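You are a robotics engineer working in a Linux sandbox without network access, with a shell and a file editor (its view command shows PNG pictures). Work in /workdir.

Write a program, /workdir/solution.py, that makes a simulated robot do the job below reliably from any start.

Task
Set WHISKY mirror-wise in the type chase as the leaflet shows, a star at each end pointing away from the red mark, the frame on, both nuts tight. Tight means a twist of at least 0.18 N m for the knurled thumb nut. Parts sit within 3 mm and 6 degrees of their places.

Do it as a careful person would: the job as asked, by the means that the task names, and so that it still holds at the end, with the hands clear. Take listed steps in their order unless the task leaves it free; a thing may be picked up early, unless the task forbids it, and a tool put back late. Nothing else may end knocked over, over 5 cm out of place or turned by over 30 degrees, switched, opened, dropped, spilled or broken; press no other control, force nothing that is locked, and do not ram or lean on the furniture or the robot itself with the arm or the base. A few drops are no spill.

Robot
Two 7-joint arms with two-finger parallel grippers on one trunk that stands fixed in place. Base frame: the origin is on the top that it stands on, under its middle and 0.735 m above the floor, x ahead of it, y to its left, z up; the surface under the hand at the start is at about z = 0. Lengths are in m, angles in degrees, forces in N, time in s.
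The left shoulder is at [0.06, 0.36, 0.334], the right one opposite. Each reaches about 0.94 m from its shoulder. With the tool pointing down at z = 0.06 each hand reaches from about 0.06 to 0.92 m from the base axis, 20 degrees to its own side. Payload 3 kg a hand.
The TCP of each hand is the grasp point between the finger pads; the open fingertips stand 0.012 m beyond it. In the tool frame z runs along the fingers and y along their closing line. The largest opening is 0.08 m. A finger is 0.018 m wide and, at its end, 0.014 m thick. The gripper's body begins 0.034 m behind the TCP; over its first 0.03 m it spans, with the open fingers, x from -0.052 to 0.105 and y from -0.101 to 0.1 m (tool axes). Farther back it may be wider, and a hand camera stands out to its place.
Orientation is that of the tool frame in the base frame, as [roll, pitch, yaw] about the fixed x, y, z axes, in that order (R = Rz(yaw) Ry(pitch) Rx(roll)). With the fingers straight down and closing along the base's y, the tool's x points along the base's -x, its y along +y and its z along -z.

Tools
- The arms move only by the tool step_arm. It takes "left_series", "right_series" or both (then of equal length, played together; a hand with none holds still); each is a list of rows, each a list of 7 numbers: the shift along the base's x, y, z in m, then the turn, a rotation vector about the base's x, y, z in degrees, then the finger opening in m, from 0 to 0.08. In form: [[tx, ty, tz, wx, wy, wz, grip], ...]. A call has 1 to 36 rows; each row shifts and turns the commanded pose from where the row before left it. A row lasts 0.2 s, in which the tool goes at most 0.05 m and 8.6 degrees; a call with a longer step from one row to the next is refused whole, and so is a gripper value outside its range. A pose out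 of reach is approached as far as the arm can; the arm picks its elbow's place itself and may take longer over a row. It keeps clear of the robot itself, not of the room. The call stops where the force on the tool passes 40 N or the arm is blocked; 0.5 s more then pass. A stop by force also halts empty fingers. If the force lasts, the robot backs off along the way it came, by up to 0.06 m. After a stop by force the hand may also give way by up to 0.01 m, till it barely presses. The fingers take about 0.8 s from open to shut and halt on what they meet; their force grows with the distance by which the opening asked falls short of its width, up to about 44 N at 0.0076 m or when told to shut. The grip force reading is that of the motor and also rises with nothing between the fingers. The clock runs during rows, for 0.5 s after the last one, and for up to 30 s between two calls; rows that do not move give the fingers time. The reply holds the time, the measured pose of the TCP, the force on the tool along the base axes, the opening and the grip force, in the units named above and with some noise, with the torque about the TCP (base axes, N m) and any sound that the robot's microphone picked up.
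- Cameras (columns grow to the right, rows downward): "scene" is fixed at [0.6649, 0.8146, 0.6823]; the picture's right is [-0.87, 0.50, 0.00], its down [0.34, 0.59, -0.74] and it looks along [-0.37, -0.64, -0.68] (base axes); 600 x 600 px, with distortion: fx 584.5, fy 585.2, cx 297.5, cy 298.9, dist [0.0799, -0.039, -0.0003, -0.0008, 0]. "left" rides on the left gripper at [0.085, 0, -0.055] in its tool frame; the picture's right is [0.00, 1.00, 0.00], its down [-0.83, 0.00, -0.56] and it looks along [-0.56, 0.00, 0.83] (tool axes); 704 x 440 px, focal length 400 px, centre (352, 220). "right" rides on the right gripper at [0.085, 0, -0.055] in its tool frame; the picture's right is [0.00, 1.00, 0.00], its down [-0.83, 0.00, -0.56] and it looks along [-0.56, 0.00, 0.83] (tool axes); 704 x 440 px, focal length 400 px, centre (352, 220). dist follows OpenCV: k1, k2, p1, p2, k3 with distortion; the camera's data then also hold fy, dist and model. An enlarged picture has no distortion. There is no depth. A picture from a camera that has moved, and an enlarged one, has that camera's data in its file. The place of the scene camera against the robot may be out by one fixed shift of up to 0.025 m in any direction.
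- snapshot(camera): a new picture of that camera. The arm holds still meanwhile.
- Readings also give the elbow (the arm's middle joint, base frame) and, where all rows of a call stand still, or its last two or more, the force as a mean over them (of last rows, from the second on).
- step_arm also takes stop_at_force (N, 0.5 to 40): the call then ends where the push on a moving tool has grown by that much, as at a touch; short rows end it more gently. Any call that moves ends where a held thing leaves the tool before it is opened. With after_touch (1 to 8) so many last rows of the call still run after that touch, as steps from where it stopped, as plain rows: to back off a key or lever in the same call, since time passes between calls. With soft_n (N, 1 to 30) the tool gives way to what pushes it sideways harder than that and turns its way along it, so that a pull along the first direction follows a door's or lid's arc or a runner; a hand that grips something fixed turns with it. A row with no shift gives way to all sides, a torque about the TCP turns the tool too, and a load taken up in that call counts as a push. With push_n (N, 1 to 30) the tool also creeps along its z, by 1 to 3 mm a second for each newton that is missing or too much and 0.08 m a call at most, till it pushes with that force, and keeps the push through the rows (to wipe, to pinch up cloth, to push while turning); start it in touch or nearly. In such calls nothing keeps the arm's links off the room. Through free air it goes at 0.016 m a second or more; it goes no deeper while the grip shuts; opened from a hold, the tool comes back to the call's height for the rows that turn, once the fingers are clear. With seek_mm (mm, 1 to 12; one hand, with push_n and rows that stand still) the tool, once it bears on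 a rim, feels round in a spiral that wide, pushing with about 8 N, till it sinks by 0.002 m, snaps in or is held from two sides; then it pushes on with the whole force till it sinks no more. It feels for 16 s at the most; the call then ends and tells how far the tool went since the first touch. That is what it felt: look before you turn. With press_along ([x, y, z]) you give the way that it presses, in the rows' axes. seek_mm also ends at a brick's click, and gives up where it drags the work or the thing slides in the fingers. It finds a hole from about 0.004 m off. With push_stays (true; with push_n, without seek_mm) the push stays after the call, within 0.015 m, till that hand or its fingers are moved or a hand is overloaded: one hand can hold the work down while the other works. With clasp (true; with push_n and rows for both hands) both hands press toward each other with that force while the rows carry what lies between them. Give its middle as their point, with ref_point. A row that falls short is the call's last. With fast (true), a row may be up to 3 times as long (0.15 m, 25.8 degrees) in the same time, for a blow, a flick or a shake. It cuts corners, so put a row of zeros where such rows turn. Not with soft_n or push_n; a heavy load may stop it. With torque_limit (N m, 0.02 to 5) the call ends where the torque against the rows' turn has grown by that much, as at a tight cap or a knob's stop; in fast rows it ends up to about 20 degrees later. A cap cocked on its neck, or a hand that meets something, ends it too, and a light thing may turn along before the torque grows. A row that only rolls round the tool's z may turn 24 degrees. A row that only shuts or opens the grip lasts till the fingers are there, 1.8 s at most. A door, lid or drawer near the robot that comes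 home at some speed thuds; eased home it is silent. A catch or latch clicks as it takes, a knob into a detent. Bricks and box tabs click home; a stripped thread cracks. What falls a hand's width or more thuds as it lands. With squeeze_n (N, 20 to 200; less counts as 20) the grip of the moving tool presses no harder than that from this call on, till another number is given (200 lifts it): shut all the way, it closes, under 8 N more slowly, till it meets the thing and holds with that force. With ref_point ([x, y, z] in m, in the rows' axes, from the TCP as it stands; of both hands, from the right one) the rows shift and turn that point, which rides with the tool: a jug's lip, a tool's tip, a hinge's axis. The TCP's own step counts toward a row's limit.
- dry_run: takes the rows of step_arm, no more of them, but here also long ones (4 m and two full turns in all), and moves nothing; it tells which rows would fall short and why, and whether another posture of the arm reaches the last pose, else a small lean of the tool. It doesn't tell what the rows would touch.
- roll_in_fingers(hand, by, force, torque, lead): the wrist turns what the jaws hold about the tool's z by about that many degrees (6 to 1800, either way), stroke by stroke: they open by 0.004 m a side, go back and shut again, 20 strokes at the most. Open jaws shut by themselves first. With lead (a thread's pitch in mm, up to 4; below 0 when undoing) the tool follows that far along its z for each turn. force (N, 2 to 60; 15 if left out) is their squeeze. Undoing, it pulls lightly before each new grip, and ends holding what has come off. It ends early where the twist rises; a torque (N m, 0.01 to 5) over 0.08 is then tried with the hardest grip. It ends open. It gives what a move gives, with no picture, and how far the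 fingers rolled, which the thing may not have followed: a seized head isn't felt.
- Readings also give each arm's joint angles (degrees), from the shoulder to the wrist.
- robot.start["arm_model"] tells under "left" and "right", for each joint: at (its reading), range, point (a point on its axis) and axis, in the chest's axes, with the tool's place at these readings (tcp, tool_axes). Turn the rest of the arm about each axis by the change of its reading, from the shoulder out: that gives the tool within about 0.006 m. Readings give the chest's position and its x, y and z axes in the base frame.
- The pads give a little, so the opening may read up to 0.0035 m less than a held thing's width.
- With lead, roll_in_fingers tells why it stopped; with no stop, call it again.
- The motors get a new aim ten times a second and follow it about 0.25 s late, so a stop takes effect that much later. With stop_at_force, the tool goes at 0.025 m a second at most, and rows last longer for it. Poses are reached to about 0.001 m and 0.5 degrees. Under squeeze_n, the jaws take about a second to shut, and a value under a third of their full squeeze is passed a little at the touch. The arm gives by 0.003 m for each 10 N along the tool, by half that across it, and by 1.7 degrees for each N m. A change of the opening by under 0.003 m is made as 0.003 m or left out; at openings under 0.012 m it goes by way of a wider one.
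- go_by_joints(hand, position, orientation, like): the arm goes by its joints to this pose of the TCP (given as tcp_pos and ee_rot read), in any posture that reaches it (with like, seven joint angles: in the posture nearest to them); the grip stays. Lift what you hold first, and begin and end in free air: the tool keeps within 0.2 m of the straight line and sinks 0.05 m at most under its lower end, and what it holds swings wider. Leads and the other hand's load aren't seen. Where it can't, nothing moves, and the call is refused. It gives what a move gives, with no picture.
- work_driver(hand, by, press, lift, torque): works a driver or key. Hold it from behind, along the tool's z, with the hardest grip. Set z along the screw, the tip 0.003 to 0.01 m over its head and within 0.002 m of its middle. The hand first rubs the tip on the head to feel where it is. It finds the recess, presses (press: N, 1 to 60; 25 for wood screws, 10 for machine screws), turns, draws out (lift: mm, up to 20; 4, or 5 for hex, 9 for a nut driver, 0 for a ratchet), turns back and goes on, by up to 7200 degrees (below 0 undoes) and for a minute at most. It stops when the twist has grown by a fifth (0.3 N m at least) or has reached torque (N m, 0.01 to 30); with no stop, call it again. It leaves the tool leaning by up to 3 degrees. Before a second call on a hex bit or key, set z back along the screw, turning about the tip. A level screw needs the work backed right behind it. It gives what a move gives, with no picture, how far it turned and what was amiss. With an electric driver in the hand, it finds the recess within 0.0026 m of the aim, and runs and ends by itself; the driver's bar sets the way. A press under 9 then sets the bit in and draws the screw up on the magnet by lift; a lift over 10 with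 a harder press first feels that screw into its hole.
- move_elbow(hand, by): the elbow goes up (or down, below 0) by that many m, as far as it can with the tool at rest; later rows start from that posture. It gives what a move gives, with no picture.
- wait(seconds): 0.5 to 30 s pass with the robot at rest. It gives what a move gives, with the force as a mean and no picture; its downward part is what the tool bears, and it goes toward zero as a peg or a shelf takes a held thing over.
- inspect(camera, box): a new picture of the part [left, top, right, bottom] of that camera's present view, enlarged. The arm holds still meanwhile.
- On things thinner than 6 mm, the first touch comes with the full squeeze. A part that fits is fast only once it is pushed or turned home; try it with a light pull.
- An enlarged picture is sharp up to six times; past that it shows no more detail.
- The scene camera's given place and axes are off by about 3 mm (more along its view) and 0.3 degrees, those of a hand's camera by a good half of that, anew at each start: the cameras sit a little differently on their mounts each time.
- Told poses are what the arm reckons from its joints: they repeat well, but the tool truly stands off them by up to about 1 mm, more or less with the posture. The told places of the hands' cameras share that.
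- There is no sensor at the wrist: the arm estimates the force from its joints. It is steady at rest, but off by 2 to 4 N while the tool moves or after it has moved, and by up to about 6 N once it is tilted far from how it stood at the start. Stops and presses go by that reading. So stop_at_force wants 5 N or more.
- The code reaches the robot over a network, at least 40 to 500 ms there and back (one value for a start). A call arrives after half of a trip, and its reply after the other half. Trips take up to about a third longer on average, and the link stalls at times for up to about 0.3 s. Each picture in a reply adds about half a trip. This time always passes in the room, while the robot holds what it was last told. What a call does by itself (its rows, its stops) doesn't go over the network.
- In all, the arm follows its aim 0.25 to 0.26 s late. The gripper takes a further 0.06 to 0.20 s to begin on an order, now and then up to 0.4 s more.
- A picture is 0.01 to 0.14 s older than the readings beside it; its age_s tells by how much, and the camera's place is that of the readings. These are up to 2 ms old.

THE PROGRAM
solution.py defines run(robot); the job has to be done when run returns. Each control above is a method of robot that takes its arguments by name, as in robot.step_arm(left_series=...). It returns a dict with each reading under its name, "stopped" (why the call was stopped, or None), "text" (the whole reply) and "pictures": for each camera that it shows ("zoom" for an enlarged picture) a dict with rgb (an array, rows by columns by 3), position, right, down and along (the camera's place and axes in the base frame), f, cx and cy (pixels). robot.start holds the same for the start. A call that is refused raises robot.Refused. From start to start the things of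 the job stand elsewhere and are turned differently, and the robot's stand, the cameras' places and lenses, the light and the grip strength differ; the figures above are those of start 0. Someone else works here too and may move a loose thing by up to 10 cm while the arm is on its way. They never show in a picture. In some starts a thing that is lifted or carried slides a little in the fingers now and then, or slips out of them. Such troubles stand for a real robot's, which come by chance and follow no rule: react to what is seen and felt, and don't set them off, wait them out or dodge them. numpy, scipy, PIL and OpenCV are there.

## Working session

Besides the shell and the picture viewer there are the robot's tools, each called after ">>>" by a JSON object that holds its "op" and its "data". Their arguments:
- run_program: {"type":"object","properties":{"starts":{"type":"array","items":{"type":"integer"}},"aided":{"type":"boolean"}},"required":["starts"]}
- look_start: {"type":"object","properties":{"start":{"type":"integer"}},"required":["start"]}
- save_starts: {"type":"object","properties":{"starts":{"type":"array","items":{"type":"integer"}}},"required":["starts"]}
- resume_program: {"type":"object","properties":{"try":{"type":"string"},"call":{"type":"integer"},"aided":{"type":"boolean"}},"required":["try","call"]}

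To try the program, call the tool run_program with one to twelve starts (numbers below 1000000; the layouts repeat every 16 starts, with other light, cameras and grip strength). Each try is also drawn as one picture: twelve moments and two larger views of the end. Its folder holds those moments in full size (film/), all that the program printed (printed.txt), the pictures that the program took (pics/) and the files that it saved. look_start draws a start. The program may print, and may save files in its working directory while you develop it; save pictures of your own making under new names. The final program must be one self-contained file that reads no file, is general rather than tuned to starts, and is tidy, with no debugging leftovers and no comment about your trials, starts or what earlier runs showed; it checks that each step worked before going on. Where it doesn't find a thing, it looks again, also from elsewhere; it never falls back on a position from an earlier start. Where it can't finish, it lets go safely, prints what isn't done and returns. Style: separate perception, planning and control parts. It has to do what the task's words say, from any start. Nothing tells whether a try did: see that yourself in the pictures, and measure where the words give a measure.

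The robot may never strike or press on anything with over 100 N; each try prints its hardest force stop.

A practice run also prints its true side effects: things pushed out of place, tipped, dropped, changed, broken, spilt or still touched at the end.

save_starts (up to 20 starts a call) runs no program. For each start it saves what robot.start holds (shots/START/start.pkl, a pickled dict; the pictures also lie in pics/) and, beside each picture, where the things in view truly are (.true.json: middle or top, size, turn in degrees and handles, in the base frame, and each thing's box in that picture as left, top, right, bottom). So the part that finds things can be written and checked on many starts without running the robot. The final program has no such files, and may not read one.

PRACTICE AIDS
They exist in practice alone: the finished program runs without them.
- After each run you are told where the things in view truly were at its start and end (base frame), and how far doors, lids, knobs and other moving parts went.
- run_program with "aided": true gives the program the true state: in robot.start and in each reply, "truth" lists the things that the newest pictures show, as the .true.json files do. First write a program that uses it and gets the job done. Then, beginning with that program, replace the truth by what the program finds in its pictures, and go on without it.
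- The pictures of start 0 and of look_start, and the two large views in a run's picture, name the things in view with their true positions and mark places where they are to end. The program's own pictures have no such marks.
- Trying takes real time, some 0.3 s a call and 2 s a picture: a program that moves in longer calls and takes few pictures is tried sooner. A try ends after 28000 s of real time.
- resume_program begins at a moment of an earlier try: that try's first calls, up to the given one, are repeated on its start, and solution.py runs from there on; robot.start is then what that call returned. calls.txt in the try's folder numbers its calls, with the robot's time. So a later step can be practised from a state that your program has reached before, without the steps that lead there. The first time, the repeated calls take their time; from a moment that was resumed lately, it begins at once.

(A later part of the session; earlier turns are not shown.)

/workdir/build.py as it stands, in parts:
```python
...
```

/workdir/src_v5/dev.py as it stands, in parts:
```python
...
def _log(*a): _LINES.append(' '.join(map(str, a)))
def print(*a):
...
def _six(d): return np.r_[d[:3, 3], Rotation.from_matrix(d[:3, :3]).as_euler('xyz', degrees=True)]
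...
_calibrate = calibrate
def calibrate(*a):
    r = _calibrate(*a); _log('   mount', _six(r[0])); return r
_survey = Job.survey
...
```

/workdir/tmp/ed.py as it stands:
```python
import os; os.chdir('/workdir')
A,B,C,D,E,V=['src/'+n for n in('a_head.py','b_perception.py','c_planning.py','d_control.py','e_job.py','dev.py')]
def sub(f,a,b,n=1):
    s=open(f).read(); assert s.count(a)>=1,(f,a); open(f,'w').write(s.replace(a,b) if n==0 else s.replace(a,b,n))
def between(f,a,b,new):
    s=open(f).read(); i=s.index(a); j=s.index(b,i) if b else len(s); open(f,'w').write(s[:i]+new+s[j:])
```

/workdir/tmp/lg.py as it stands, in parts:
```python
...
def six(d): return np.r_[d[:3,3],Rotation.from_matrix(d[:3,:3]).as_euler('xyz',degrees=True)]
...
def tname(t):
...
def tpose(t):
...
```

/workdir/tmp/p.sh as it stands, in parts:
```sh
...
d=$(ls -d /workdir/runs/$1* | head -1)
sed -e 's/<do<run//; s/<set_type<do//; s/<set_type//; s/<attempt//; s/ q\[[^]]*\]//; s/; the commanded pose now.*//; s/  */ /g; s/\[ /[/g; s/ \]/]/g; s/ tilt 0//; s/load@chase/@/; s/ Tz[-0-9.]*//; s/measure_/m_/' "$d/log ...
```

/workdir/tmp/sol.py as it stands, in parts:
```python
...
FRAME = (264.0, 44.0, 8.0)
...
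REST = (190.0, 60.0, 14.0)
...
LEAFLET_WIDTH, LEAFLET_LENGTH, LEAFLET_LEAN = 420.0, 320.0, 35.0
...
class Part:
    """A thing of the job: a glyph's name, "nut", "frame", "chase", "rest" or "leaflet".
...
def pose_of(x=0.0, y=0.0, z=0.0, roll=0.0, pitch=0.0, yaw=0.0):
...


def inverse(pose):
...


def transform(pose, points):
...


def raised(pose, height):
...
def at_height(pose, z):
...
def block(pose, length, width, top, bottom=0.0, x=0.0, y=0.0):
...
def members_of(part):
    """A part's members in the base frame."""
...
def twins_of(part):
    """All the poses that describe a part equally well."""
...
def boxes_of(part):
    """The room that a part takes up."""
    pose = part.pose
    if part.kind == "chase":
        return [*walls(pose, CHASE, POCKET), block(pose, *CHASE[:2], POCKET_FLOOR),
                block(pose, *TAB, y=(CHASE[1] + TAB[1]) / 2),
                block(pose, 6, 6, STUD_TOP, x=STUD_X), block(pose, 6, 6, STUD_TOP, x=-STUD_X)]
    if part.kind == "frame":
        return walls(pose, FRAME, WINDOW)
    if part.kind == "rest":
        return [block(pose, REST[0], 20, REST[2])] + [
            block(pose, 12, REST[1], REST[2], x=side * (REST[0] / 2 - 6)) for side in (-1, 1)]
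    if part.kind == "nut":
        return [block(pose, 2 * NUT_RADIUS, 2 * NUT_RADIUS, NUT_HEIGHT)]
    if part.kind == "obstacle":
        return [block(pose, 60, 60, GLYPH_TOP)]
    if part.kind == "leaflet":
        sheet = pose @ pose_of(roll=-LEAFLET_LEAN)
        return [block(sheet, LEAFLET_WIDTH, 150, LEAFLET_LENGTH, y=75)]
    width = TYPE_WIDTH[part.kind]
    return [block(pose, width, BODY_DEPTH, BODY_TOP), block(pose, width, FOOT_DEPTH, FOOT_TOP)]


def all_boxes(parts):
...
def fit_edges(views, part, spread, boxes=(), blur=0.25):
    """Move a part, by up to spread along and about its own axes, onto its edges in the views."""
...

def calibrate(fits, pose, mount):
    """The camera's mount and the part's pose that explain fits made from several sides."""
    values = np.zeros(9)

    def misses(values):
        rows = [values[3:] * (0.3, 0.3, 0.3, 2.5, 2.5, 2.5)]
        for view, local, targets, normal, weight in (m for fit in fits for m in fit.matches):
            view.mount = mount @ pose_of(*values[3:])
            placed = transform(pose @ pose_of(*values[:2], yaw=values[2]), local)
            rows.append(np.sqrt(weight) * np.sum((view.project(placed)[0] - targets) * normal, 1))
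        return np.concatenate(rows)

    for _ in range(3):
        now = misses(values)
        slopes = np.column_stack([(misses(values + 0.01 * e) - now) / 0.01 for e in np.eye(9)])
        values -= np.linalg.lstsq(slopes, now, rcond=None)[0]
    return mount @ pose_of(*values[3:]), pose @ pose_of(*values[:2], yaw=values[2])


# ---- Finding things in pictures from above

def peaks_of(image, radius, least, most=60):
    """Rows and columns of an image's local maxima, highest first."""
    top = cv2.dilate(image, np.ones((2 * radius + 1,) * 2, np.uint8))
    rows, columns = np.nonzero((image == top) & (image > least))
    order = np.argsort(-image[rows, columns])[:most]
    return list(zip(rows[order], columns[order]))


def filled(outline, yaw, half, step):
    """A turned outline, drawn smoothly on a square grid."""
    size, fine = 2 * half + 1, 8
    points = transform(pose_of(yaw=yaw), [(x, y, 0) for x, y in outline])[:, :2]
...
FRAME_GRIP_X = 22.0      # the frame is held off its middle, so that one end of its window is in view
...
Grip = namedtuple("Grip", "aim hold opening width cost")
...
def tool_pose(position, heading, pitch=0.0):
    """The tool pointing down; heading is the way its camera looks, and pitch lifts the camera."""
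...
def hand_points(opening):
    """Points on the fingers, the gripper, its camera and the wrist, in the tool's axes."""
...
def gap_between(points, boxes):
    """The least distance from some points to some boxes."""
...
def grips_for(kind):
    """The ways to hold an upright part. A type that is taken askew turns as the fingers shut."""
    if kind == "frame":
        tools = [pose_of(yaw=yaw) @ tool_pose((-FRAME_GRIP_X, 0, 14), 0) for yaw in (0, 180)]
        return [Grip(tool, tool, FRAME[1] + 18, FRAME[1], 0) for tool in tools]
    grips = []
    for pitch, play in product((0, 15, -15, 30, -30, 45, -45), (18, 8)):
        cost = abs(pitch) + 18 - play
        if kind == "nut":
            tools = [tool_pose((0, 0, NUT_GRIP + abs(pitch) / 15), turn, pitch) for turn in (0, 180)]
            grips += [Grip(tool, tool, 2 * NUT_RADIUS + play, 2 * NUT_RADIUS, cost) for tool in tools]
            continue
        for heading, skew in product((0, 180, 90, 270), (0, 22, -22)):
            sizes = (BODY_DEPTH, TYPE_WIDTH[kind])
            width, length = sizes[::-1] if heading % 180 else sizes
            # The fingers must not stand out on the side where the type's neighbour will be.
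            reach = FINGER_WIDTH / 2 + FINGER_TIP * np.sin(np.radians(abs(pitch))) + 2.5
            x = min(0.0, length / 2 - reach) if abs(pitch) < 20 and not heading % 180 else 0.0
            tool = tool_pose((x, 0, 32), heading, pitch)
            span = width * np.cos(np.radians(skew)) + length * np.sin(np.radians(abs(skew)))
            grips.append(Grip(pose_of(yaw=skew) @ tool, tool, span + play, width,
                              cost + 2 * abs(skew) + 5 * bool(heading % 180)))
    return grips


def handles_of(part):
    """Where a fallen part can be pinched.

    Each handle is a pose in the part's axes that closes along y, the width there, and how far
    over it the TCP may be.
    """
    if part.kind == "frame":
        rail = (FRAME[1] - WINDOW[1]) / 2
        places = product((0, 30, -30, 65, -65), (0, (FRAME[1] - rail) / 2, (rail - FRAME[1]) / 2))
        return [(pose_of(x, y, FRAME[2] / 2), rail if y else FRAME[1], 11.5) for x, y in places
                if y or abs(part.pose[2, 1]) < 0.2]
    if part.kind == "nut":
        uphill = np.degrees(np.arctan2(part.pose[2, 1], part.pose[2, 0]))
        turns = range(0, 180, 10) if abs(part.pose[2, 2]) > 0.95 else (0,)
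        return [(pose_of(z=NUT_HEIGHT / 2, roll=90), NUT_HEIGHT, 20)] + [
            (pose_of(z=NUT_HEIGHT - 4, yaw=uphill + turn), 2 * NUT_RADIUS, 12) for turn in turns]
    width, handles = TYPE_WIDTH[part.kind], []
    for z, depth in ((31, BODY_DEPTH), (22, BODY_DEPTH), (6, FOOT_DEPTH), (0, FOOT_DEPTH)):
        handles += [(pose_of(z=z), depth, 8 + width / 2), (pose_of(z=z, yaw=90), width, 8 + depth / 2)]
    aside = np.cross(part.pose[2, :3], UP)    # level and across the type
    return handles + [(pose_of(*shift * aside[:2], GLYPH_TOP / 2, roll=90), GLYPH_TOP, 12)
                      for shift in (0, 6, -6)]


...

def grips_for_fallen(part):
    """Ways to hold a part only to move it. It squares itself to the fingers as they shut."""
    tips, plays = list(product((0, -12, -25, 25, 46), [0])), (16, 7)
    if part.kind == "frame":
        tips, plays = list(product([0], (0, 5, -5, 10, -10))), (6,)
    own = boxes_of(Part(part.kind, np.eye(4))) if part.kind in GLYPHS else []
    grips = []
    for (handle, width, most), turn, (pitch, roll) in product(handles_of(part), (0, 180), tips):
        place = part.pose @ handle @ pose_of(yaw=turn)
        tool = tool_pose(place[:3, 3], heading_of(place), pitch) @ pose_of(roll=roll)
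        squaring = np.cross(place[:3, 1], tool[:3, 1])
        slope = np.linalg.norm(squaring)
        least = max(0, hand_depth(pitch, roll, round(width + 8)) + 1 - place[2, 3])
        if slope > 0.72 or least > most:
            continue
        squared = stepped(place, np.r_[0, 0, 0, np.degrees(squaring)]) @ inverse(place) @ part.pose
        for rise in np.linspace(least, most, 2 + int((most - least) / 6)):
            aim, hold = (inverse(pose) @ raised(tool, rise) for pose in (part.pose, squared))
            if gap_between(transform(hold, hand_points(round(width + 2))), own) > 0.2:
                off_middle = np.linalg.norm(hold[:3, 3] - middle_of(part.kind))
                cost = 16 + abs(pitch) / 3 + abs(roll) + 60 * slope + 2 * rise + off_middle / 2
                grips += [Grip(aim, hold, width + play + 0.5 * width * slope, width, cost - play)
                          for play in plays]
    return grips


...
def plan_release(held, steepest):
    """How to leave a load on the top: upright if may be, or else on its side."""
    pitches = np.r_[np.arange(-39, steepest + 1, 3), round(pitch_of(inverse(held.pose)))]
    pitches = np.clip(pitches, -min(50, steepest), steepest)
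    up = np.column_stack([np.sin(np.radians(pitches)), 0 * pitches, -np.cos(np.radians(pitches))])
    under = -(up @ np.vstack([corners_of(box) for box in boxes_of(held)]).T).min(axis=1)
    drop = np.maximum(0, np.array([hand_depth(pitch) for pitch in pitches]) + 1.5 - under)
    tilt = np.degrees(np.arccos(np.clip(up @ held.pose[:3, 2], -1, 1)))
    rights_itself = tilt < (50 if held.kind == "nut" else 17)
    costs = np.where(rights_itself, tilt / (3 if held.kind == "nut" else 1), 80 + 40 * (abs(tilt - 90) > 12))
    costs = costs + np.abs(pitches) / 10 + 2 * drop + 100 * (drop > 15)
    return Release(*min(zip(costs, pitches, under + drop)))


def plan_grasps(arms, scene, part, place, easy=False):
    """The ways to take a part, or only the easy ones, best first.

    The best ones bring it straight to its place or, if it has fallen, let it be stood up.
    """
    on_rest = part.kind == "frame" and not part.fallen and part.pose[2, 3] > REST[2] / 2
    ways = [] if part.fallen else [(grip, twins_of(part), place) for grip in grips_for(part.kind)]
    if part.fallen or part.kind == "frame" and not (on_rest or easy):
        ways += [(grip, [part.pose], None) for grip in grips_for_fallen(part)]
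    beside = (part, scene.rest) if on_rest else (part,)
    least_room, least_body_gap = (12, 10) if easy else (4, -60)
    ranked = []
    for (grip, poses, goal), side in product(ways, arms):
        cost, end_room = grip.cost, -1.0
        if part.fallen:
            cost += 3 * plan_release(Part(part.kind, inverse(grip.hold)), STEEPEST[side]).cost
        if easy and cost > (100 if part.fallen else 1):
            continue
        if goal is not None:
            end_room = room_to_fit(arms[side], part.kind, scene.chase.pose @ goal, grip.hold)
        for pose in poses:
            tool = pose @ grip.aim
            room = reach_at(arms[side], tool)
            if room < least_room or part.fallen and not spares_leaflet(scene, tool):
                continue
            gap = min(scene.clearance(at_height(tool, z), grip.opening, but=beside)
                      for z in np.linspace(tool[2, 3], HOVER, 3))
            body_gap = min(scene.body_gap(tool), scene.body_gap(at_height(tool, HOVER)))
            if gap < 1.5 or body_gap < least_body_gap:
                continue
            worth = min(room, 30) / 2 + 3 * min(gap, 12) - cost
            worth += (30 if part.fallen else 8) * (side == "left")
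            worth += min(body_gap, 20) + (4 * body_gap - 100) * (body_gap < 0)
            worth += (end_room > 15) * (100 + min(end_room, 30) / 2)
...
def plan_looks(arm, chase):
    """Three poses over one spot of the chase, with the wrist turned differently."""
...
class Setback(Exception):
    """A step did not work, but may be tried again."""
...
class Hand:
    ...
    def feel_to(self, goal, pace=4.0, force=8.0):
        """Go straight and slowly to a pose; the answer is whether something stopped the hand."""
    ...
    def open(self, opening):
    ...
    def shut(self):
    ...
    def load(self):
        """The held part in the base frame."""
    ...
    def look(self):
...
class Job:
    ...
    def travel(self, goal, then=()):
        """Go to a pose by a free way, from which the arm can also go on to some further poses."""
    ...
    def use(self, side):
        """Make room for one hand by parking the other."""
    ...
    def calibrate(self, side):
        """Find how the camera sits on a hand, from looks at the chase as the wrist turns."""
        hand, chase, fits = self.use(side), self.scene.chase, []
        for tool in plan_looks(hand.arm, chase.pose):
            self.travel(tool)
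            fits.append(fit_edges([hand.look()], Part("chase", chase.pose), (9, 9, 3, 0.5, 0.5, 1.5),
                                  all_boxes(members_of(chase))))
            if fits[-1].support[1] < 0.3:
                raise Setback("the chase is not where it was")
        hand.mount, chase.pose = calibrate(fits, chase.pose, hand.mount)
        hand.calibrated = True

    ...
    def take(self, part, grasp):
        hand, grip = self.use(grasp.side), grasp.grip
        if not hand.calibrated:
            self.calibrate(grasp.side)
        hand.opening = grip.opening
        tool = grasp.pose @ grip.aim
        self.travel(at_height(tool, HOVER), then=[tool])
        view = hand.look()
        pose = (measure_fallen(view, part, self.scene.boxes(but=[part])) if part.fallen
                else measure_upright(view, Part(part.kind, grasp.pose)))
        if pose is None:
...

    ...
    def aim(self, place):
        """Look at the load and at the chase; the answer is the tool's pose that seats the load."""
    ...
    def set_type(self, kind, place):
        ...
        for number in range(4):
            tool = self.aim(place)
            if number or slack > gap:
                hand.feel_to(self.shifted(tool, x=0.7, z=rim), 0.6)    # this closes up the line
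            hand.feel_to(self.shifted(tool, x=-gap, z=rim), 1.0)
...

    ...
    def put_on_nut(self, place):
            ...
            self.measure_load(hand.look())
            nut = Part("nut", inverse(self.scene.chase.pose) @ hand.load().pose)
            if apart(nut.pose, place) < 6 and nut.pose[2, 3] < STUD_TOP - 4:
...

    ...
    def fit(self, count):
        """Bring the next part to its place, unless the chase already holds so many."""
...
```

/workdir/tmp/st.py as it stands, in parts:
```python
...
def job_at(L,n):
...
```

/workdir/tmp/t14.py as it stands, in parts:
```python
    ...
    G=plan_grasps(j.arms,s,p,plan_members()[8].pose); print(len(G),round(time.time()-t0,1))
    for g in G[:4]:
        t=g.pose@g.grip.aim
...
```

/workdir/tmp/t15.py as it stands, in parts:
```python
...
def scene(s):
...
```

```bash
cd /workdir; cat > tmp/e30.py <<'EOF'
from ed import *
sub(B,'''def calibrate(fits, pose, mount):
    """The camera's mount and the part's pose that explain fits made from several sides."""''',
'''def adjust_mount(fits, pose, mount):
    """The camera's mount and the part's pose that explain fits made from several sides."""''')
sub(B,'''    return mount @ pose_of(*values[3:]), pose @ pose_of(*values[:2], yaw=values[2])

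''','''    return mount @ pose_of(*values[3:]), pose @ pose_of(*values[:2], yaw=values[2])


def calibrate(views, chase):
    """The camera's mount and the chase's pose from looks at it, or None if it is not there."""
    mount, pose, hidden = views[0].mount, chase.pose, all_boxes(members_of(chase))
    for spread in ((10, 10, 8, 0.5, 0.5, 1.5), (4, 4, 3, 0.5, 0.5, 0.5)):
        for view in views:
            view.mount = mount
        fits = [fit_edges([view], Part("chase", pose), spread, hidden) for view in views]
        if min(fit.support[1] for fit in fits) < 0.3:
            return None
        mount, pose = adjust_mount(fits, pose, mount)
    return mount, pose

''')
between(E,'''        hand, chase, fits = self.use(side), self.scene.chase, []''','''        hand.calibrated = True''',
'''        hand, chase, views = self.use(side), self.scene.chase, []
        for tool in plan_looks(hand.arm, chase.pose):
            self.travel(tool)
            views.append(hand.look())
        found = calibrate(views, chase)
        if found is None:
            raise Setback("the chase is not where it was")
        hand.mount, chase.pose = found
''')
sub(E,'''            tool = self.aim(place)
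            hand.feel_to(raised(tool, over + 1.5), 4.0)''','''            tool = self.aim(place)
            chase = tool @ hand.held.pose @ inverse(place)
            hand.feel_to(raised(tool, over + 1.5), 4.0)''')
sub(E,'''Part("nut", inverse(self.scene.chase.pose) @ hand.load().pose)''','''Part("nut", inverse(chase) @ hand.load().pose)''')
sub(V,"r = _calibrate(*a); _log('   mount', _six(r[0])); return r","r = _calibrate(*a); _log('   mount', r and _six(r[0])); return r")
EOF
(cd tmp; python3 e30.py); python3 build.py dev
cat > tmp/t17.py <<'EOF'
from st import *
import json
L=load('042_start38'); j=job_at(L,'end'); s=j.scene
for n in range(16):
    T=pickle.load(open(f'/workdir/shots/{n}/start.pkl','rb'))
    tr={}
    for f in glob.glob(f'/workdir/shots/{n}/pics/*.true.json')+glob.glob(f'/workdir/shots/{n}/*.true.json'):
        d=json.load(open(f)); d=d if isinstance(d,list) else d.get('things',d)
        for t in d: tr[tname(t)]=t
    if 'frame' not in tr or 'leaflet' not in tr: print(n,'-',list(tr)); continue
    fr=tpose(tr['frame']); lf=Part('leaflet',at_height(tpose(tr['leaflet']),0)); ch=tpose(tr['chase'])
    out=[]
    for g in grips_for('frame'):
        for p in twins_of(Part('frame',fr))[:1]:
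            t=p@g.aim; out.append(round(gap_between(transform(t,hand_points(62)),boxes_of(lf)),1))
    print(n,out,six(inverse(lf.pose)@fr),'rest',six(inverse(fr)@tpose(tr['rest'])) if 'rest' in tr else '')
EOF
python3 tmp/t17.py
```

```text
built 2285 lines
0 [np.float64(35.6), np.float64(31.2)] [ -24.29 -100.26   14.      0.      0.      7.  ] rest [ -0.   0. -14.   0.   0.  -0.]
1 [np.float64(11.0), np.float64(14.1)] [-48.81 -74.46  14.     0.     0.    -5.  ] rest [  0.   0. -14.   0.   0.  -0.]
2 [np.float64(18.3), np.float64(15.8)] [ -2.86 -79.66  14.     0.     0.     4.  ] rest [ -0.   0. -14.   0.   0.   0.]
3 [np.float64(52.7), np.float64(40.9)] [ -57.66 -116.36   14.      0.      0.     19.  ] rest [  0.   0. -14.   0.   0.   0.]
4 [np.float64(32.5), np.float64(33.7)] [-38.47 -98.71  14.     0.     0.    -2.  ] rest [  0.   0. -14.   0.   0.   0.]
5 [np.float64(23.7), np.float64(23.7)] [-106.16  -86.57   14.      0.      0.      0.  ] rest [ -0.  -0. -14.   0.   0.   0.]
6 [np.float64(2.3), np.float64(3.6)] [-103.88  -61.9    14.      0.      0.     -2.  ] rest [  0.  -0. -14.   0.   0.  -0.]
7 [np.float64(22.8), np.float64(27.2)] [-60.76 -90.08  14.     0.     0.    -7.  ] rest [  0.   0. -14.   0.   0.   0.]
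8 [np.float64(11.7), np.float64(9.9)] [ 15.56 -71.79  14.     0.     0.     3.  ] rest [  0.   0. -14.   0.   0.   0.]
9 [np.float64(23.1), np.float64(18.1)] [  4.51 -84.82  14.     0.     0.     8.  ] rest [  0.   0. -14.   0.   0.   0.]
10 [np.float64(15.8), np.float64(20.2)] [-41.1  -81.55  14.     0.     0.    -7.  ] rest [ -0.   0. -14.   0.   0.  -0.]
11 [np.float64(11.1), np.float64(3.6)] [-48.08 -68.96  14.     0.     0.    12.  ] rest [  0.  -0. -14.   0.   0.  -0.]
12 [np.float64(25.3), np.float64(18.5)] [-85.36 -86.67  14.     0.     0.    11.  ] rest [  0.   0. -14.   0.   0.  -0.]
13 [np.float64(45.1), np.float64(43.2)] [ -22.52 -112.52   14.      0.      0.      3.  ] rest [  0.   0. -14.   0.   0.  -0.]
14 [np.float64(29.8), np.float64(24.8)] [-79.2 -93.   14.    0.    0.    8. ] rest [ -0.   0. -14.   0.   0.   0.]
15 [np.float64(43.0), np.float64(39.9)] [   6.13 -109.71   14.      0.      0.      5.  ] rest [  0.   0. -14.   0.   0.  -0.]
```

```bash
cd /workdir; grep -l "frame is not where" runs/*/printed.txt; grep -h "seen frame" runs/042_*/log.txt | cut -c1-150; ls runs/042_start38; grep -h Setback runs/042_*/printed.txt | sort | uniq -c
```

```text
   seen frame 0.49 [495.03 206.57  14.    -0.     0.    45.57] truth -2.5 0.3 0.0 yaw 0.6 tilt 0
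   seen frame 0.71 [604.99 273.69  14.     0.     0.    44.03] truth -1.9 -0.5 -0.0 yaw 0.0 tilt 0
   seen frame 0.64 [606.36 272.85  14.     0.    -0.    44.02] truth -2.3 1.0 -0.0 yaw 0.0 tilt 0
   seen frame 0.60 [506.71 156.2   14.     0.    -0.    52.11] truth -2.0 0.6 0.0 yaw 0.1 tilt 0
   seen frame 0.73 [600.07 298.8   14.     0.     0.    62.29] truth 0.2 -2.1 -0.0 yaw 0.3 tilt 0
   seen frame 0.63 [496.83 176.94  14.     0.    -0.    41.19] truth 0.2 -0.1 -0.0 yaw 0.2 tilt 0
   seen frame 0.57 [557.05 230.74  14.     0.     0.    50.12] truth 1.4 -1.3 -0.0 yaw 0.1 tilt 0
   seen frame 0.68 [558.84 232.68  14.    -0.     0.    50.39] truth -1.2 -1.2 0.0 yaw 0.4 tilt 0
   seen frame 0.65 [559.42 232.17  14.     0.     0.    50.27] truth -1.2 -0.4 -0.0 yaw 0.3 tilt 0
   seen frame 0.67 [558.76 232.72  14.    -0.     0.    50.46] truth -1.2 -1.3 0.0 yaw 0.5 tilt 0
   seen frame 0.67 [558.74 232.34  14.    -0.    -0.    50.34] truth -0.9 -1.1 -0.0 yaw 0.3 tilt 0
   seen frame 0.73 [558.64 232.66  14.     0.     0.    50.26] truth -1.0 -1.3 -0.0 yaw 0.3 tilt 0
   seen frame 0.63 [558.62 232.86  14.    -0.     0.    50.43] truth -1.2 -1.5 -0.0 yaw 0.4 tilt 0
   seen frame 0.54 [594.61 284.15  14.    -0.    -0.    44.99] truth -4.1 -0.4 0.0 yaw -0.0 tilt 0
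   seen frame 0.82 [593.78 280.07  14.    -0.    -0.    45.05] truth -0.6 1.9 0.0 yaw 0.1 tilt 0
   seen frame 0.78 [593.85 280.1   14.    -0.     0.    45.06] truth -0.7 1.9 0.0 yaw 0.1 tilt 0
   seen frame 0.81 [593.72 280.2   14.    -0.    -0.    45.02] truth -0.7 1.8 0.0 yaw 0.0 tilt 0
   seen frame 0.78 [593.73 280.17  14.    -0.     0.    45.04] truth -0.6 1.8 0.0 yaw 0.0 tilt 0
   seen frame 0.82 [593.8  280.11  14.    -0.    -0.    45.02] truth -0.6 1.9 0.0 yaw 0.0 tilt 0
   seen frame 0.81 [593.95 280.15  14.    -0.    -0.    45.05] truth -0.8 2.0 0.0 yaw 0.0 tilt 0
   seen frame 0.84 [593.83 280.34  14.    -0.    -0.    45.03] truth -0.8 1.8 0.0 yaw 0.0 tilt 0
   seen frame 0.86 [574.43 244.55  14.     0.    -0.    40.72] truth -0.1 2.0 -0.0 yaw -0.3 tilt 0
   seen frame 0.79 [572.67 246.32  14.     0.     0.    40.81] truth 0.0 -0.5 -0.0 yaw -0.2 tilt 0
   seen frame 0.80 [572.87 246.21  14.     0.     0.    40.77] truth -0.0 -0.2 0.0 yaw -0.2 tilt 0
   seen frame 0.80 [572.7  246.3   14.     0.     0.    40.83] truth 0.0 -0.4 -0.0 yaw -0.2 tilt 0
   seen frame 0.75 [572.79 246.14  14.     0.     0.    40.69] truth 0.1 -0.2 -0.0 yaw -0.3 tilt 0
   seen frame 0.74 [572.99 245.91  14.     0.     0.    40.78] truth 0.1 0.1 -0.0 yaw -0.2 tilt 0
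calls.txt
film
film.png
log.pkl
log.txt
pics
printed.txt
solution.py
      7 Setback: no frame was found that a hand can take.
      1 Setback: the H slipped out of the fingers.
      1 Setback: the I has slid in the fingers.
      3 Setback: the I slipped out of the fingers.
      1 Setback: the W is not where it was.
      1 Setback: the W slipped out of the fingers.
      1 Setback: the fingers did not get the W.
      1 Setback: the fingers did not get the nut.
      1 Setback: the nut does not go over the stud.
      1 Setback: the nut slipped out of the fingers.
      1 Setback: the star slipped out of the fingers.
```

```bash
cd /workdir; cat > tmp/e31.py <<'EOF'
from ed import *
sub(A,'''        sheet = pose @ pose_of(roll=-LEAFLET_LEAN)
        return [block(sheet, LEAFLET_WIDTH, 150, LEAFLET_LENGTH, y=75)]''','''        sheet = pose @ pose_of(roll=-LEAFLET_LEAN) @ pose_of(y=-3)    # it is only seen from afar
        return [block(sheet, LEAFLET_WIDTH, 150, LEAFLET_LENGTH, y=75)]''')
sub(C,'''    on_rest = part.kind == "frame" and not part.fallen and part.pose[2, 3] > REST[2] / 2
    ways = [] if part.fallen else [(grip, twins_of(part), place) for grip in grips_for(part.kind)]
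    if part.fallen or part.kind == "frame" and not (on_rest or easy):
        ways += [(grip, [part.pose], None) for grip in grips_for_fallen(part)]
    beside = (part, scene.rest) if on_rest else (part,)
''','''    ways = [] if part.fallen else [(grip, twins_of(part), place) for grip in grips_for(part.kind)]
    if part.fallen or part.kind == "frame" and not easy:
        ways += [(grip, [part.pose], None) for grip in makeshift_grips(part)]
''')
sub(C,"but=beside)","but=[part])")
sub(C,"def grips_for_fallen(part):","def makeshift_grips(part):")
sub(C,'"""Where a fallen part can be pinched.','"""Where a part can be pinched as it lies.')
EOF
(cd tmp; python3 e31.py); python3 build.py dev; grep -n grips_for_fallen src/*.py tmp/t15.py; python3 tmp/t14.py 042_start38
```

```text
built 2283 lines
042_start38 False [-100.77  103.75   14.      0.      0.   -176.76] rest [-103.9   101.43   -0.      0.      0.   -176.79]
24 6.2
   left False [-100.77  103.75   23.75  175.      0.   -176.76] 52 35 1.8 [  0.    -0.5    9.73 179.99   0.     0.  ]
   left False [-100.77  103.75   23.75 -175.     -0.      3.24] 52 35 1.8 [   0.     -0.5     9.73 -179.99   -0.   -180.  ]
   left False [-100.77  103.75   29.5  -175.     -0.      3.24] 52 49 6.3 [   0.     -1.     15.46 -179.99   -0.   -180.  ]
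   left False [-100.77  103.75   29.5   175.      0.   -176.76] 52 49 6.3 [  0.    -1.    15.46 179.99   0.     0.  ]
  set [ -39.79 -119.96    6.91    0.01    3.   -168.96] 6.9
```

```bash
cd /workdir; sed -i 's/for g in G\[:4\]/for g in G[:14]/' tmp/t14.py; python3 tmp/t14.py 042_start38
```

```text
042_start38 False [-100.77  103.75   14.      0.      0.   -176.76] rest [-103.9   101.43   -0.      0.      0.   -176.79]
24 6.1
   left False [-100.77  103.75   23.75  175.      0.   -176.76] 52 35 1.8 [  0.    -0.5    9.73 179.99   0.     0.  ]
   left False [-100.77  103.75   23.75 -175.     -0.      3.24] 52 35 1.8 [   0.     -0.5     9.73 -179.99   -0.   -180.  ]
   left False [-100.77  103.75   29.5  -175.     -0.      3.24] 52 49 6.3 [   0.     -1.     15.46 -179.99   -0.   -180.  ]
   left False [-100.77  103.75   29.5   175.      0.   -176.76] 52 49 6.3 [  0.    -1.    15.46 179.99   0.     0.  ]
   left False [ -99.84   87.27   29.5  -180.      0.   -176.76] 17 43 3.5 [  0.   16.5  15.5 180.    0.    0. ]
   left False [-99.84  87.27  29.5  180.    -0.     3.24] 17 43 3.5 [  0.   16.5  15.5 180.   -0.  180. ]
   left False [ -70.82  105.45   29.5  -175.     -0.      3.24] 52 59 7.0 [ -30.     -1.     15.46 -179.99   -0.   -180.  ]
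   left False [ -70.82  105.45   29.5   175.      0.   -176.76] 52 59 7.0 [-30.    -1.    15.46 179.99   0.     0.  ]
   left False [ -99.84   87.27   29.5  -175.     -0.      3.24] 17 53 4.3 [   0.     15.5    15.46 -179.99   -0.   -180.  ]
   left False [ -99.84   87.27   29.5   175.      0.   -176.76] 17 53 4.3 [  0.    15.5   15.46 179.99   0.     0.  ]
   left False [-130.73  102.05   23.75  175.      0.   -176.76] 52 47 2.2 [ 30.    -0.5    9.73 179.99   0.     0.  ]
   left False [-130.73  102.05   23.75 -175.     -0.      3.24] 52 47 2.2 [  30.     -0.5     9.73 -179.99   -0.   -180.  ]
   left False [-69.89  88.97  29.5  180.    -0.     3.24] 17 51 3.5 [-30.   16.5  15.5 180.   -0.  180. ]
   left False [ -69.89   88.97   29.5  -180.      0.   -176.76] 17 51 3.5 [-30.   16.5  15.5 180.    0.    0. ]
  set [ -39.79 -119.96    6.91    0.01    3.   -168.96] 6.8
```

```bash
cd /workdir; cat > tmp/e32.py <<'EOF'
from ed import *
sub(C,'''    """The ways to hold an upright part. A type that is taken askew turns as the fingers shut."""
    if kind == "frame":
        tools = [pose_of(yaw=yaw) @ tool_pose((-FRAME_GRIP_X, 0, 14), 0) for yaw in (0, 180)]
        return [Grip(tool, tool, FRAME[1] + 18, FRAME[1], 0) for tool in tools]
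''','''    """The ways to hold an upright part.

    As the fingers shut, they turn a type that is taken askew, and draw in a frame that is taken
    from one side.
    """
    if kind == "frame":
        tools = [pose_of(yaw=yaw) @ tool_pose((-FRAME_GRIP_X, 0, 14), 0) for yaw in (0, 180)]
        return [Grip(pose_of(y=y) @ tool, tool, FRAME[1] + 16 + 2 * abs(y), FRAME[1], abs(y))
                for tool, y in product(tools, (0, 10, -10))]
''')
sub(C,'''    costs = np.where(rights_itself, tilt / (3 if held.kind == "nut" else 1), 80 + 40 * (abs(tilt - 90) > 12))
''','''    per_degree = {"nut": 1 / 3, "frame": 3}.get(held.kind, 1)
    costs = np.where(rights_itself, per_degree * tilt, 80 + 40 * (abs(tilt - 90) > 12))
''')
EOF
(cd tmp; python3 e32.py); python3 build.py dev;  python3 tmp/t14.py 042_start38
```

```text
built 2289 lines
042_start38 False [-100.77  103.75   14.      0.      0.   -176.76] rest [-103.9   101.43   -0.      0.      0.   -176.79]
24 6.5
   left True [-78.24  95.01  28.   180.    -0.     3.24] 80 10 6.4 [-22.   0.  14. 180.   0. 180.]
   left True [-78.24  95.01  28.   180.    -0.     3.24] 80 10 6.4 [ 22.  -0.  14. 180.   0.  -0.]
   left True [-122.17   92.52   28.   -180.      0.   -176.76] 80 10 5.3 [-22.   0.  14. 180.   0. 180.]
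   left True [-122.17   92.52   28.   -180.      0.   -176.76] 80 10 5.3 [ 22.  -0.  14. 180.   0.  -0.]
   left False [-100.77  103.75   23.75  175.      0.   -176.76] 52 35 1.8 [  0.    -0.5    9.73 179.99   0.     0.  ]
   left False [-100.77  103.75   23.75 -175.     -0.      3.24] 52 35 1.8 [   0.     -0.5     9.73 -179.99   -0.   -180.  ]
   left False [-100.77  103.75   29.5  -175.     -0.      3.24] 52 49 6.3 [   0.     -1.     15.46 -179.99   -0.   -180.  ]
   left False [-100.77  103.75   29.5   175.      0.   -176.76] 52 49 6.3 [  0.    -1.    15.46 179.99   0.     0.  ]
   left False [ -99.84   87.27   29.5  -180.      0.   -176.76] 17 43 3.5 [  0.   16.5  15.5 180.    0.    0. ]
   left False [-99.84  87.27  29.5  180.    -0.     3.24] 17 43 3.5 [  0.   16.5  15.5 180.   -0.  180. ]
   left False [ -70.82  105.45   29.5  -175.     -0.      3.24] 52 59 7.0 [ -30.     -1.     15.46 -179.99   -0.   -180.  ]
   left False [ -70.82  105.45   29.5   175.      0.   -176.76] 52 59 7.0 [-30.    -1.    15.46 179.99   0.     0.  ]
   left False [ -99.84   87.27   29.5  -175.     -0.      3.24] 17 53 4.3 [   0.     15.5    15.46 -179.99   -0.   -180.  ]
   left False [ -99.84   87.27   29.5   175.      0.   -176.76] 17 53 4.3 [  0.    15.5   15.46 179.99   0.     0.  ]
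  set [240.     0.     0.    -0.    -0.   -44.21] 6.8
```

```bash
cd /workdir; grep -n -B14 -A10 -i "force on\|40 N\|passed" runs/042_start35/log.txt | grep -v ' view ' | cut -c1-260 | sed -e 's/<do<run//; s/<attempt//' | head -80
```

```text
168-#152 260s l follow<take<take_any n4 [396.6 404.1  70.1] h-113.4 p0.2 F[0.1, -0.7, -0.2] Tz0.02 w37.7 q[-20, 5, 11, 166, -6, 9, -117]  
169-#153 263s l feel_to<take<take_any n10 [396.9 404.3  32.8] h-113.9 p0.1 F[1.2, 1.0, 1.6] Tz-0.08 w37.7 q[-14, 14, 2, 164, -15, 2, -110]  
170-#154 265s l settle<take<take_any n5 [397.1 404.5  32.4] h-113.9 p-0.3 F[1.2, -0.7, 0.0] Tz-0.08 w37.7 q[-15, 14, 3, 164, -15, 3, -110]  
171-#155 266s l shut<take<take_any n2 [397.1 404.5  32.3] h-113.9 p-0.3 F[1.4, -0.9, -0.2] Tz-0.08 w19.8 q[-15, 14, 3, 164, -15, 3, -110]  
172-#156 268s l lift<take<take_any n7 [397.8 403.9  99.6] h-113.9 p-0.2 F[3.0, -0.2, -4.2] Tz0.11 w19.8 q[-23, -3, 16, 166, 3, 16, -123] load@chase [-55.22 -71.42  67.61  -0.2   -0.2   16.31] 
173-#158 270s l follow<go_by<travel n6 [425.5 325.  100.3] h-130.2 p0.0 F[0.1, 2.3, -2.5] Tz-0.04 w19.8 q[-17, 1, 22, 162, -1, 17, -124] load@chase [-12.87  -0.08  68.3   -0.    -0.     0.01] 
175-   fit37 S measure_load<aim<set_type move [ 0.37  0.97  0.03 -0.   -0.32  0.  ] support [0.69 0.65 0.7  0.68 0.7  0.23] truth -0.8 -0.8 0.3 yaw -0.2 tilt 0
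176-   fit38 chase measure_chase<aim<set_type move [ 0.04 -0.08 -0.15 -0.   -0.    0.05] support [0.57 0.82 0.67 0.71 0.37 0.68] truth -0.3 0.6 -0.1 yaw -0.2 tilt 0
177-#160 274s l feel_to<set_type<fit n11 [426.9 328.7  55.8] h-130.2 p0.4 F[1.0, -1.0, -2.5] Tz0.26 w19.8 q[-13, 11, 14, 160, -18, 9, -112] load@chase [-16.5   -0.28  23.81   0.1    0.08  -0.04] 
179-   fit39 S measure_load<aim<set_type move [-0.53  0.12  0.82 -0.   -0.2   0.  ] support [0.59 0.68 0.63 0.69 0.61 0.22] truth -0.1 -1.5 0.6 yaw -0.2 tilt 1
180-   fit40 chase measure_chase<aim<set_type move [-0.31  0.18 -0.11  0.   -0.    0.01] support [0.5  0.78 0.61 0.57 0.6  0.71] truth -0.6 0.8 -0.1 yaw -0.1 tilt 0
181-#162 275s l feel_to<set_type<fit n4 [425.8 327.   55.8] h-130.2 p0.6 F[3.6, -0.2, -2.7] Tz0.19 w19.8 q[-12, 11, 12, 160, -19, 10, -111] load@chase [-14.82  -0.35  24.62  -0.4    0.08  -0.05] 
182:#163 277s l feel_to<set_type<fit n10 [426.2 326.6  52.2] h-130.2 p0.4 F[0.0, -1.1, -1.9] Tz0.07 w19.8 q[-12, 12, 12, 160, -19, 8, -111] load@chase [-14.66   0.48  21.04   0.1   -0.12  -0.05] stopped in row 5 (left hand): the force on the tool changed by as
183-#164 278s l lift<set_type<fit n2 [426.2 326.4  56.7] h-130.2 p0.4 F[0.4, -0.9, -5.0] Tz0.02 w19.8 q[-13, 11, 14, 160, -18, 9, -112] load@chase [-14.51   0.61  25.54   0.1   -0.12  -0.05] 
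185-   fit41 S measure_load<aim<set_type move [ 0.55 -0.57 -0.89 -0.    0.21  0.  ] support [0.6  0.72 0.65 0.72 0.62 0.26] truth -0.6 -1.4 0.6 yaw -0.2 tilt 1
186-   fit42 chase measure_chase<aim<set_type move [-0.52 -0.33 -0.39  0.   -0.    0.02] support [0.56 0.78 0.51 0.55 0.64 0.72] truth -1.1 0.5 -0.4 yaw -0.1 tilt 0
187-#166 280s l feel_to<set_type<fit n5 [424.4 325.6  56.1] h-130.2 p0.4 F[0.9, 0.5, -2.6] Tz0.01 w19.8 q[-12, 11, 14, 160, -18, 9, -112] load@chase [-11.66  -0.48  24.04   0.1    0.1   -0.08] 
188-#167 282s l feel_to<set_type<fit n5 [426.8 328.   55.9] h-130.2 p0.4 F[2.0, 0.2, -1.1] Tz-0.01 w19.8 q[-13, 11, 13, 160, -18, 9, -112] load@chase [-15.04  -0.19  23.84   0.1    0.1   -0.08] 
189-#168 284s l feel_to<set_type<fit n10 [427.1 327.   44.9] h-129.8 p0.3 F[0.4, 0.9, -2.0] Tz0.1 w19.8 q[-10, 14, 10, 159, -21, 8, -109] load@chase [-14.41   0.37  12.84  -0.5   -0.     0.33] 
190-#169 286s l settle<seat_type<set_type n5 [427.3 327.4  45.5] h-130.3 p0.1 F[-0.2, -1.6, -1.3] Tz0.06 w19.8 q[-11, 14, 11, 159, -20, 8, -110] load@chase [-14.73   0.51  13.46  -0.    -0.2   -0.18] 
191-#170 288s l settle<seat_type<set_type n5 [427.2 327.3  45.5] h-130.3 p0.1 F[-0.1, -1.5, -1.2] Tz0.05 w19.8 q[-11, 14, 11, 159, -20, 8, -110] load@chase [-14.59   0.5   13.46  -0.    -0.2   -0.18] 
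192-#171 289s l settle<seat_type<set_type n5 [426.  326.5  45.7] h-129.8 p0.5 F[-0.3, 0.2, -0.7] Tz0.01 w19.8 q[-10, 13, 10, 160, -21, 7, -109] load@chase [-13.44   0.24  13.64   0.2    0.2    0.32] 
--
342-   fit84 nut measure_upright<take<take_any move [ 1.57 -2.03 -0.    0.   -0.    0.  ] support [0.8  0.64 0.78 0.42 0.5  0.  ] truth -0.2 -1.7 -0.0 yaw -2.0 tilt 0
343-#295 539s r follow<take<take_any n4 [478.4 166.9  69.7] h-165.1 p-0.2 F[0.2, -1.9, 0.7] Tz0.05 w44.7 q[45, 42, 7, 97, -8, 42, -139]  
344-#296 542s r feel_to<take<take_any n13 [478.  166.8  15.1] h-165.1 p0.2 F[1.2, -0.6, 0.8] Tz0.12 w44.7 q[46, 48, 6, 96, -7, 36, -139]  
345-#297 544s r shut<take<take_any n2 [478.  166.9  15.3] h-164.6 p0.2 F[0.4, 0.5, -0.2] Tz0.13 w26.0 q[46, 48, 6, 96, -7, 36, -140]  
346-#298 546s r lift<take<take_any n8 [478.5 166.7  99.9] h-164.6 p0.2 F[1.1, -0.8, 0.3] Tz-0.12 w26.0 q[44, 39, 8, 98, -7, 43, -140] load@chase [ 70.26 142.68  84.1    0.2   -0.2  145.61] 
347-#300 552s r follow<go_by<travel n23 [342.  225.9 100.3] h49.5 p-0.1 F[1.3, -0.8, 0.6] Tz0.02 w26.0 q[82, 37, -19, 104, 17, 42, 4] load@chase [113.22   0.26  84.5    0.1    0.1   -0.29] 
349-   fit85 nut measure_load<aim<put_on_nut move [-0.7   0.85  1.12  0.    0.49 -0.  ] support [0.85 0.86 0.87 0.56 0.62 0.  ] truth 0.9 1.3 0.6 yaw -1.5 tilt 0
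350-   fit86 chase measure_chase<aim<put_on_nut move [-1.48  0.2  -0.28  0.   -0.   -0.19] support [0.69 0.82 0.57 0.59 0.73 0.82] truth -1.3 0.8 -0.3 yaw -0.4 tilt 0
351-#302 554s r feel_to<put_on_nut<fit n8 [341.6 228.   73.1] h49.5 p0.4 F[-0.2, -0.5, -1.5] Tz0.18 w26.0 q[80, 40, -17, 102, 18, 40, 4] load@chase [112.79  -0.45  58.41  -0.2    0.09  -0.11] 
353-   fit87 nut measure_load<aim<put_on_nut move [-0.14  0.24 -0.35  0.    0.18 -0.  ] support [0.87 0.88 0.88 0.57 0.63 0.  ] truth -0.0 0.9 0.1 yaw -2.5 tilt 0
354-   fit88 chase measure_chase<aim<put_on_nut move [ 0.1  -0.12 -0.48 -0.   -0.    0.1 ] support [0.77 0.79 0.69 0.66 0.78 0.84] truth -1.2 0.7 -0.5 yaw -0.3 tilt 0
355-#304 556s r feel_to<put_on_nut<fit n6 [341.6 227.2  58.6] h50.0 p0.5 F[0.2, -0.7, 0.9] Tz0.11 w26.0 q[80, 42, -16, 102, 18, 39, 3] load@chase [113.18   0.24  43.56  -0.1    0.18   0.29] 
356:#305 559s r feel_to<put_on_nut<fit n13 [341.5 227.3  51.9] h49.7 p0.7 F[1.0, -0.8, 2.3] Tz0.13 w26.0 q[80, 43, -16, 102, 18, 39, 4] load@chase [113.22   0.21  36.86   0.3   -0.02  -0.  ] stopped in row 11 (right hand): the force on the tool changed by as m
358-   fit89 nut measure_load<put_on_nut<fit move [ 0.28  0.01  0.2  -0.    0.45 -0.  ] support [0.86 0.84 0.89 0.55 0.62 0.  ] truth 1.1 0.8 1.1 yaw -2.3 tilt 0
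359-#307 561s r twist<put_on_nut<fit n6 [341.4 227.6  51.8] h9.7 p0.9 F[-3.3, -2.5, 1.9] Tz0.11 w26.0 q[85, 44, -22, 101, 25, 41, 39] load@chase [114.24  -0.1   36.96   0.4    0.22 -40.  ] 
360-#308 563s r open<put_on_nut<fit n1 [341.7 227.6  50.8] h9.7 p1.0 F[-0.1, -1.0, 1.2] Tz0.03 w34.0 q[85, 44, -22, 101, 25, 40, 39]  
361-#309 565s r follow<face_nut<put_on_nut n9 [342.2 227.7  51. ] h49.5 p-0.1 F[0.7, 0.0, -0.2] Tz0.05 w34.0 q[80, 42, -16, 102, 18, 38, 4]  
363-   fit90 chase measure_chase<face_nut<put_on_nut move [ 0.17  0.66  0.01  0.   -0.   -0.33] support [0.79 0.71 0.68 0.42 0.71 0.74] truth -0.3 2.0 0.0 yaw -0.6 tilt 0
364-   fit91 nut measure_member<face_nut<put_on_nut move [ 0.45  0.08 -0.16 -0.11  0.46  0.  ] support [0.86 0.84 0.89 0.56 0.61 0.  ] truth 0.4 1.2 0.9 yaw 7.4 tilt 0
365-#311 567s r feel_to<face_nut<put_on_nut n4 [342.7 226.7  53.4] h50.0 p-0.1 F[0.7, 1.1, 1.3] Tz-0.12 w34.0 q[80, 42, -16, 102, 17, 38, 4]  
366-#312 568s r follow<face_nut<run_nut_down n3 [342.2 226.7  53. ] h49.1 p0.1 F[-0.2, -0.1, -0.8] Tz0.06 w34.0 q[79, 42, -16, 102, 18, 38, 4]  
--
490-#436 872s l feel_to<take<take_any n13 [365.5 -13.   15.8] h-119.8 p0.0 F[0.3, -0.8, 0.1] Tz0.16 w45.0 q[16, 33, 27, 135, -45, 21, -36]  
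491-#437 874s l settle<take<take_any n5 [365.7 -13.   15.9] h-119.7 p-0.1 F[-0.6, -0.7, -1.3] Tz0.18 w45.0 q[16, 33, 28, 135, -44, 21, -38]  
492-#438 876s l settle<take<take_any n5 [365.2 -12.2  15.8] h-120.1 p-0.3 F[-0.3, -0.5, -3.1] Tz0.19 w45.0 q[16, 33, 28, 135, -44, 21, -38]  
493-#439 877s l shut<take<take_any n2 [365.2 -12.2  15.7] h-120.1 p-0.3 F[-0.3, -0.4, -3.1] Tz0.19 w26.0 q[16, 33, 28, 135, -44, 21, -38]  
494-#440 879s l lift<take<take_any n8 [364.3 -11.8  99.7] h-120.1 p-0.3 F[0.4, 1.6, -4.0] Tz0.12 w26.0 q[4, 20, 43, 140, -29, 28, -49] load@chase [ 282.45  169.59   83.9     0.1     0.3  -170.06] 
495-#442 885s l follow<go_by<travel n26 [489.7 399.7 100.4] h49.9 p0.1 F[1.3, -0.7, -3.3] Tz0.04 w26.0 q[-10, 8, 4, 150, -2, 22, 46] load@chase [-113.34    0.86   84.6    -0.2    -0.1    -0.06] 
497-   fit110 nut measure_load<aim<put_on_nut move [-0.25 -0.25  0.56 -0.   -0.26  0.  ] support [0.8  0.82 0.86 0.52 0.57 0.  ] truth -0.4 0.0 1.2 yaw -4.1 tilt 1
498-   fit111 chase measure_chase<aim<put_on_nut move [-0.02 -0.98 -0.63  0.   -0.   -0.25] support [0.66 0.9  0.71 0.7  0.77 0.9 ] truth -0.5 0.5 -0.6 yaw -0.3 tilt 0
499-#444 888s l feel_to<put_on_nut<fit n8 [488.5 399.8  72.8] h49.9 p-0.3 F[0.5, 0.3, -0.4] Tz0.05 w26.0 q[-9, 13, 3, 150, -3, 17, 47] load@chase [-112.99    0.14   57.56   -0.1     0.04    0.19] 
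501-   fit112 nut measure_load<aim<put_on_nut move [-0.08 -0.11  0.32 -0.    0.   -0.  ] support [0.8  0.83 0.86 0.53 0.57 0.  ] truth 0.4 0.4 0.9 yaw -4.1 tilt 0
502-   fit113 chase measure_chase<aim<put_on_nut move [-0.1  -0.04 -0.46  0.   -0.    0.02] support [0.58 0.87 0.7  0.66 0.76 0.86] truth -0.6 0.5 -0.5 yaw -0.3 tilt 0
503-#446 890s l feel_to<put_on_nut<fit n6 [488.4 399.8  59.5] h49.9 p-0.3 F[0.4, 0.0, 0.4] Tz0.15 w26.0 q[-9, 16, 3, 150, -4, 15, 48] load@chase [-112.9     0.04   44.59   -0.1     0.04    0.16] 
504:#447 892s l feel_to<put_on_nut<fit n14 [487.9 399.8  52.3] h49.5 p-0.2 F[2.0, -1.4, 0.2] Tz0.07 w26.0 q[-9, 17, 3, 150, -4, 13, 47] load@chase [-112.55   -0.26   37.38    0.2    -0.06   -0.24] stopped in row 9 (left hand): the force on the tool changed by 
506-   fit114 nut measure_load<put_on_nut<fit move [ 0.21  0.1  -0.5  -0.    0.05  0.  ] support [0.86 0.83 0.89 0.55 0.61 0.  ] truth -0.1 0.0 0.9 yaw -3.5 tilt 0
507-#449 895s l twist<put_on_nut<fit n6 [487.8 399.9  52.2] h9.7 p-0.2 F[-0.3, -0.2, 0.2] Tz0.14 w26.0 q[-18, 17, 10, 149, -12, 14, 13] load@chase [-112.43   -0.12   36.78    0.3    -0.    -40.04] 
508-#450 896s l open<put_on_nut<fit n1 [487.8 399.9  52.2] h9.8 p-0.2 F[0.0, -0.6, 0.2] Tz0.17 w34.0 q[-18, 17, 10, 149, -12, 14, 13]  
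509-#451 898s l follow<face_nut<put_on_nut n9 [488.2 399.3  51.7] h49.7 p0.2 F[0.8, 0.2, -1.2] Tz0.12 w34.0 q[-8, 17, 2, 149, -2, 14, 46]  
511-   fit115 chase measure_chase<face_nut<put_on_nut move [ 0.9  -0.07 -0.34 -0.   -0.   -0.02] support [0.69 0.84 0.54 0.37 0.59 0.81] truth 0.3 0.4 -0.3 yaw -0.3 tilt 0
512-   fit116 nut measure_member<face_nut<put_on_nut move [-0.02 -0.16  0.41 -0.06  0.    0.  ] support [0.85 0.83 0.87 0.54 0.6  0.  ] truth -0.2 -0.3 1.0 yaw 5.7 tilt 0
513-#453 900s l feel_to<face_nut<put_on_nut n4 [487.9 400.2  52.4] h49.7 p0.2 F[1.7, -0.8, -2.5] Tz0.11 w34.0 q[-8, 17, 2, 149, -2, 14, 46]  
514-#454 901s l follow<face_nut<run_nut_down n3 [487.8 400.2  53.5] h49.7 p-0.5 F[0.0, -0.6, -2.8] Tz0.1 w34.0 q[-7, 16, 1, 150, -4, 14, 47]  
--
592-#522 1060s l twist<run_nut_down<tighten_nut n6 [487.7 400.   48.2] h9.8 p0.0 F[0.1, 0.9, -1.8] Tz0.07 w25.5 q[-13, 18, 6, 149, -8, 13, 10]  
593-#523 1062s l open<run_nut_down<tighten_nut n1 [487.6 400.1  49.1] h9.8 p0.0 F[-0.9, 1.0, -0.7] Tz0.09 w33.5 q[-13, 18, 6, 149, -8, 13, 10]  
594-#524 1064s l follow<face_nut<run_nut_down n9 [487.8 400.1  48.9] h49.8 p0.0 F[0.8, -0.1, -2.6] Tz0.07 w33.5 q[-3, 17, -2, 149, 2, 13, 43]  
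596-   fit127 chase measure_chase<face_nut<run_nut_down move [-0.07 -0.1  -0.27  0.   -0.    0.06] support [0.79 0.85 0.74 0.53 0.8  0.85] truth 0.2 0.1 -0.3 yaw -0.2 tilt 0
597-   fit128 nut measure_member<face_nut<run_nut_down move [-0.03 -0.14 -0.98  0.05  0.01  0.  ] support [0.83 0.85 0.85 0.54 0.57 0.  ] truth 0.1 -0.5 0.5 yaw -4.2 tilt 0
598-#526 1066s l feel_to<face_nut<run_nut_down n4 [487.5 400.1  47.5] h49.8 p0.0 F[0.3, -0.7, -0.5] Tz0.08 w33.5 q[-3, 18, -2, 149, 2, 13, 43]  
599-#527 1069s l regrip<run_nut_down<tighten_nut n5 [487.4 400.4  47.3] h89.7 p-0.1 F[2.8, 1.5, -1.8] Tz0.06 w26.0 q[6, 18, -9, 149, 12, 14, 76]  
600-#528 1071s l twist<run_nut_down<tighten_nut n6 [487.5 400.1  47.2] h9.6 p-0.3 F[3.4, 0.7, -2.5] Tz0.26 w26.0 q[-12, 18, 5, 149, -7, 13, 10]  
601-#529 1074s l regrip<run_nut_down<tighten_nut n7 [487.3 400.1  47.8] h89.9 p-0.3 F[-0.2, -1.4, 1.6] Tz0.09 w26.0 q[7, 18, -10, 149, 11, 14, 77]  
602-#530 1077s l twist<run_nut_down<tighten_nut n6 [487.2 400.2  47.4] h9.7 p-0.4 F[0.0, 1.3, -0.1] Tz0.08 w25.7 q[-12, 18, 5, 150, -8, 12, 10]  
603-#531 1080s l regrip<run_nut_down<tighten_nut n7 [487.3 399.6  47. ] h89.7 p-0.2 F[-0.2, 0.2, -2.0] Tz0.1 w26.0 q[8, 18, -10, 149, 13, 13, 75]  
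604-#532 1082s l twist<run_nut_down<tighten_nut n6 [486.9 400.1  47.1] h9.7 p-0.3 F[-0.6, -1.0, -1.5] Tz0.0 w25.7 q[-13, 18, 6, 149, -9, 13, 11]  
605-#533 1085s l regrip<run_nut_down<tighten_nut n7 [487.3 399.8  47.1] h89.7 p-0.2 F[-1.0, -0.3, 0.3] Tz0.21 w26.0 q[6, 18, -9, 149, 12, 13, 76]  
```

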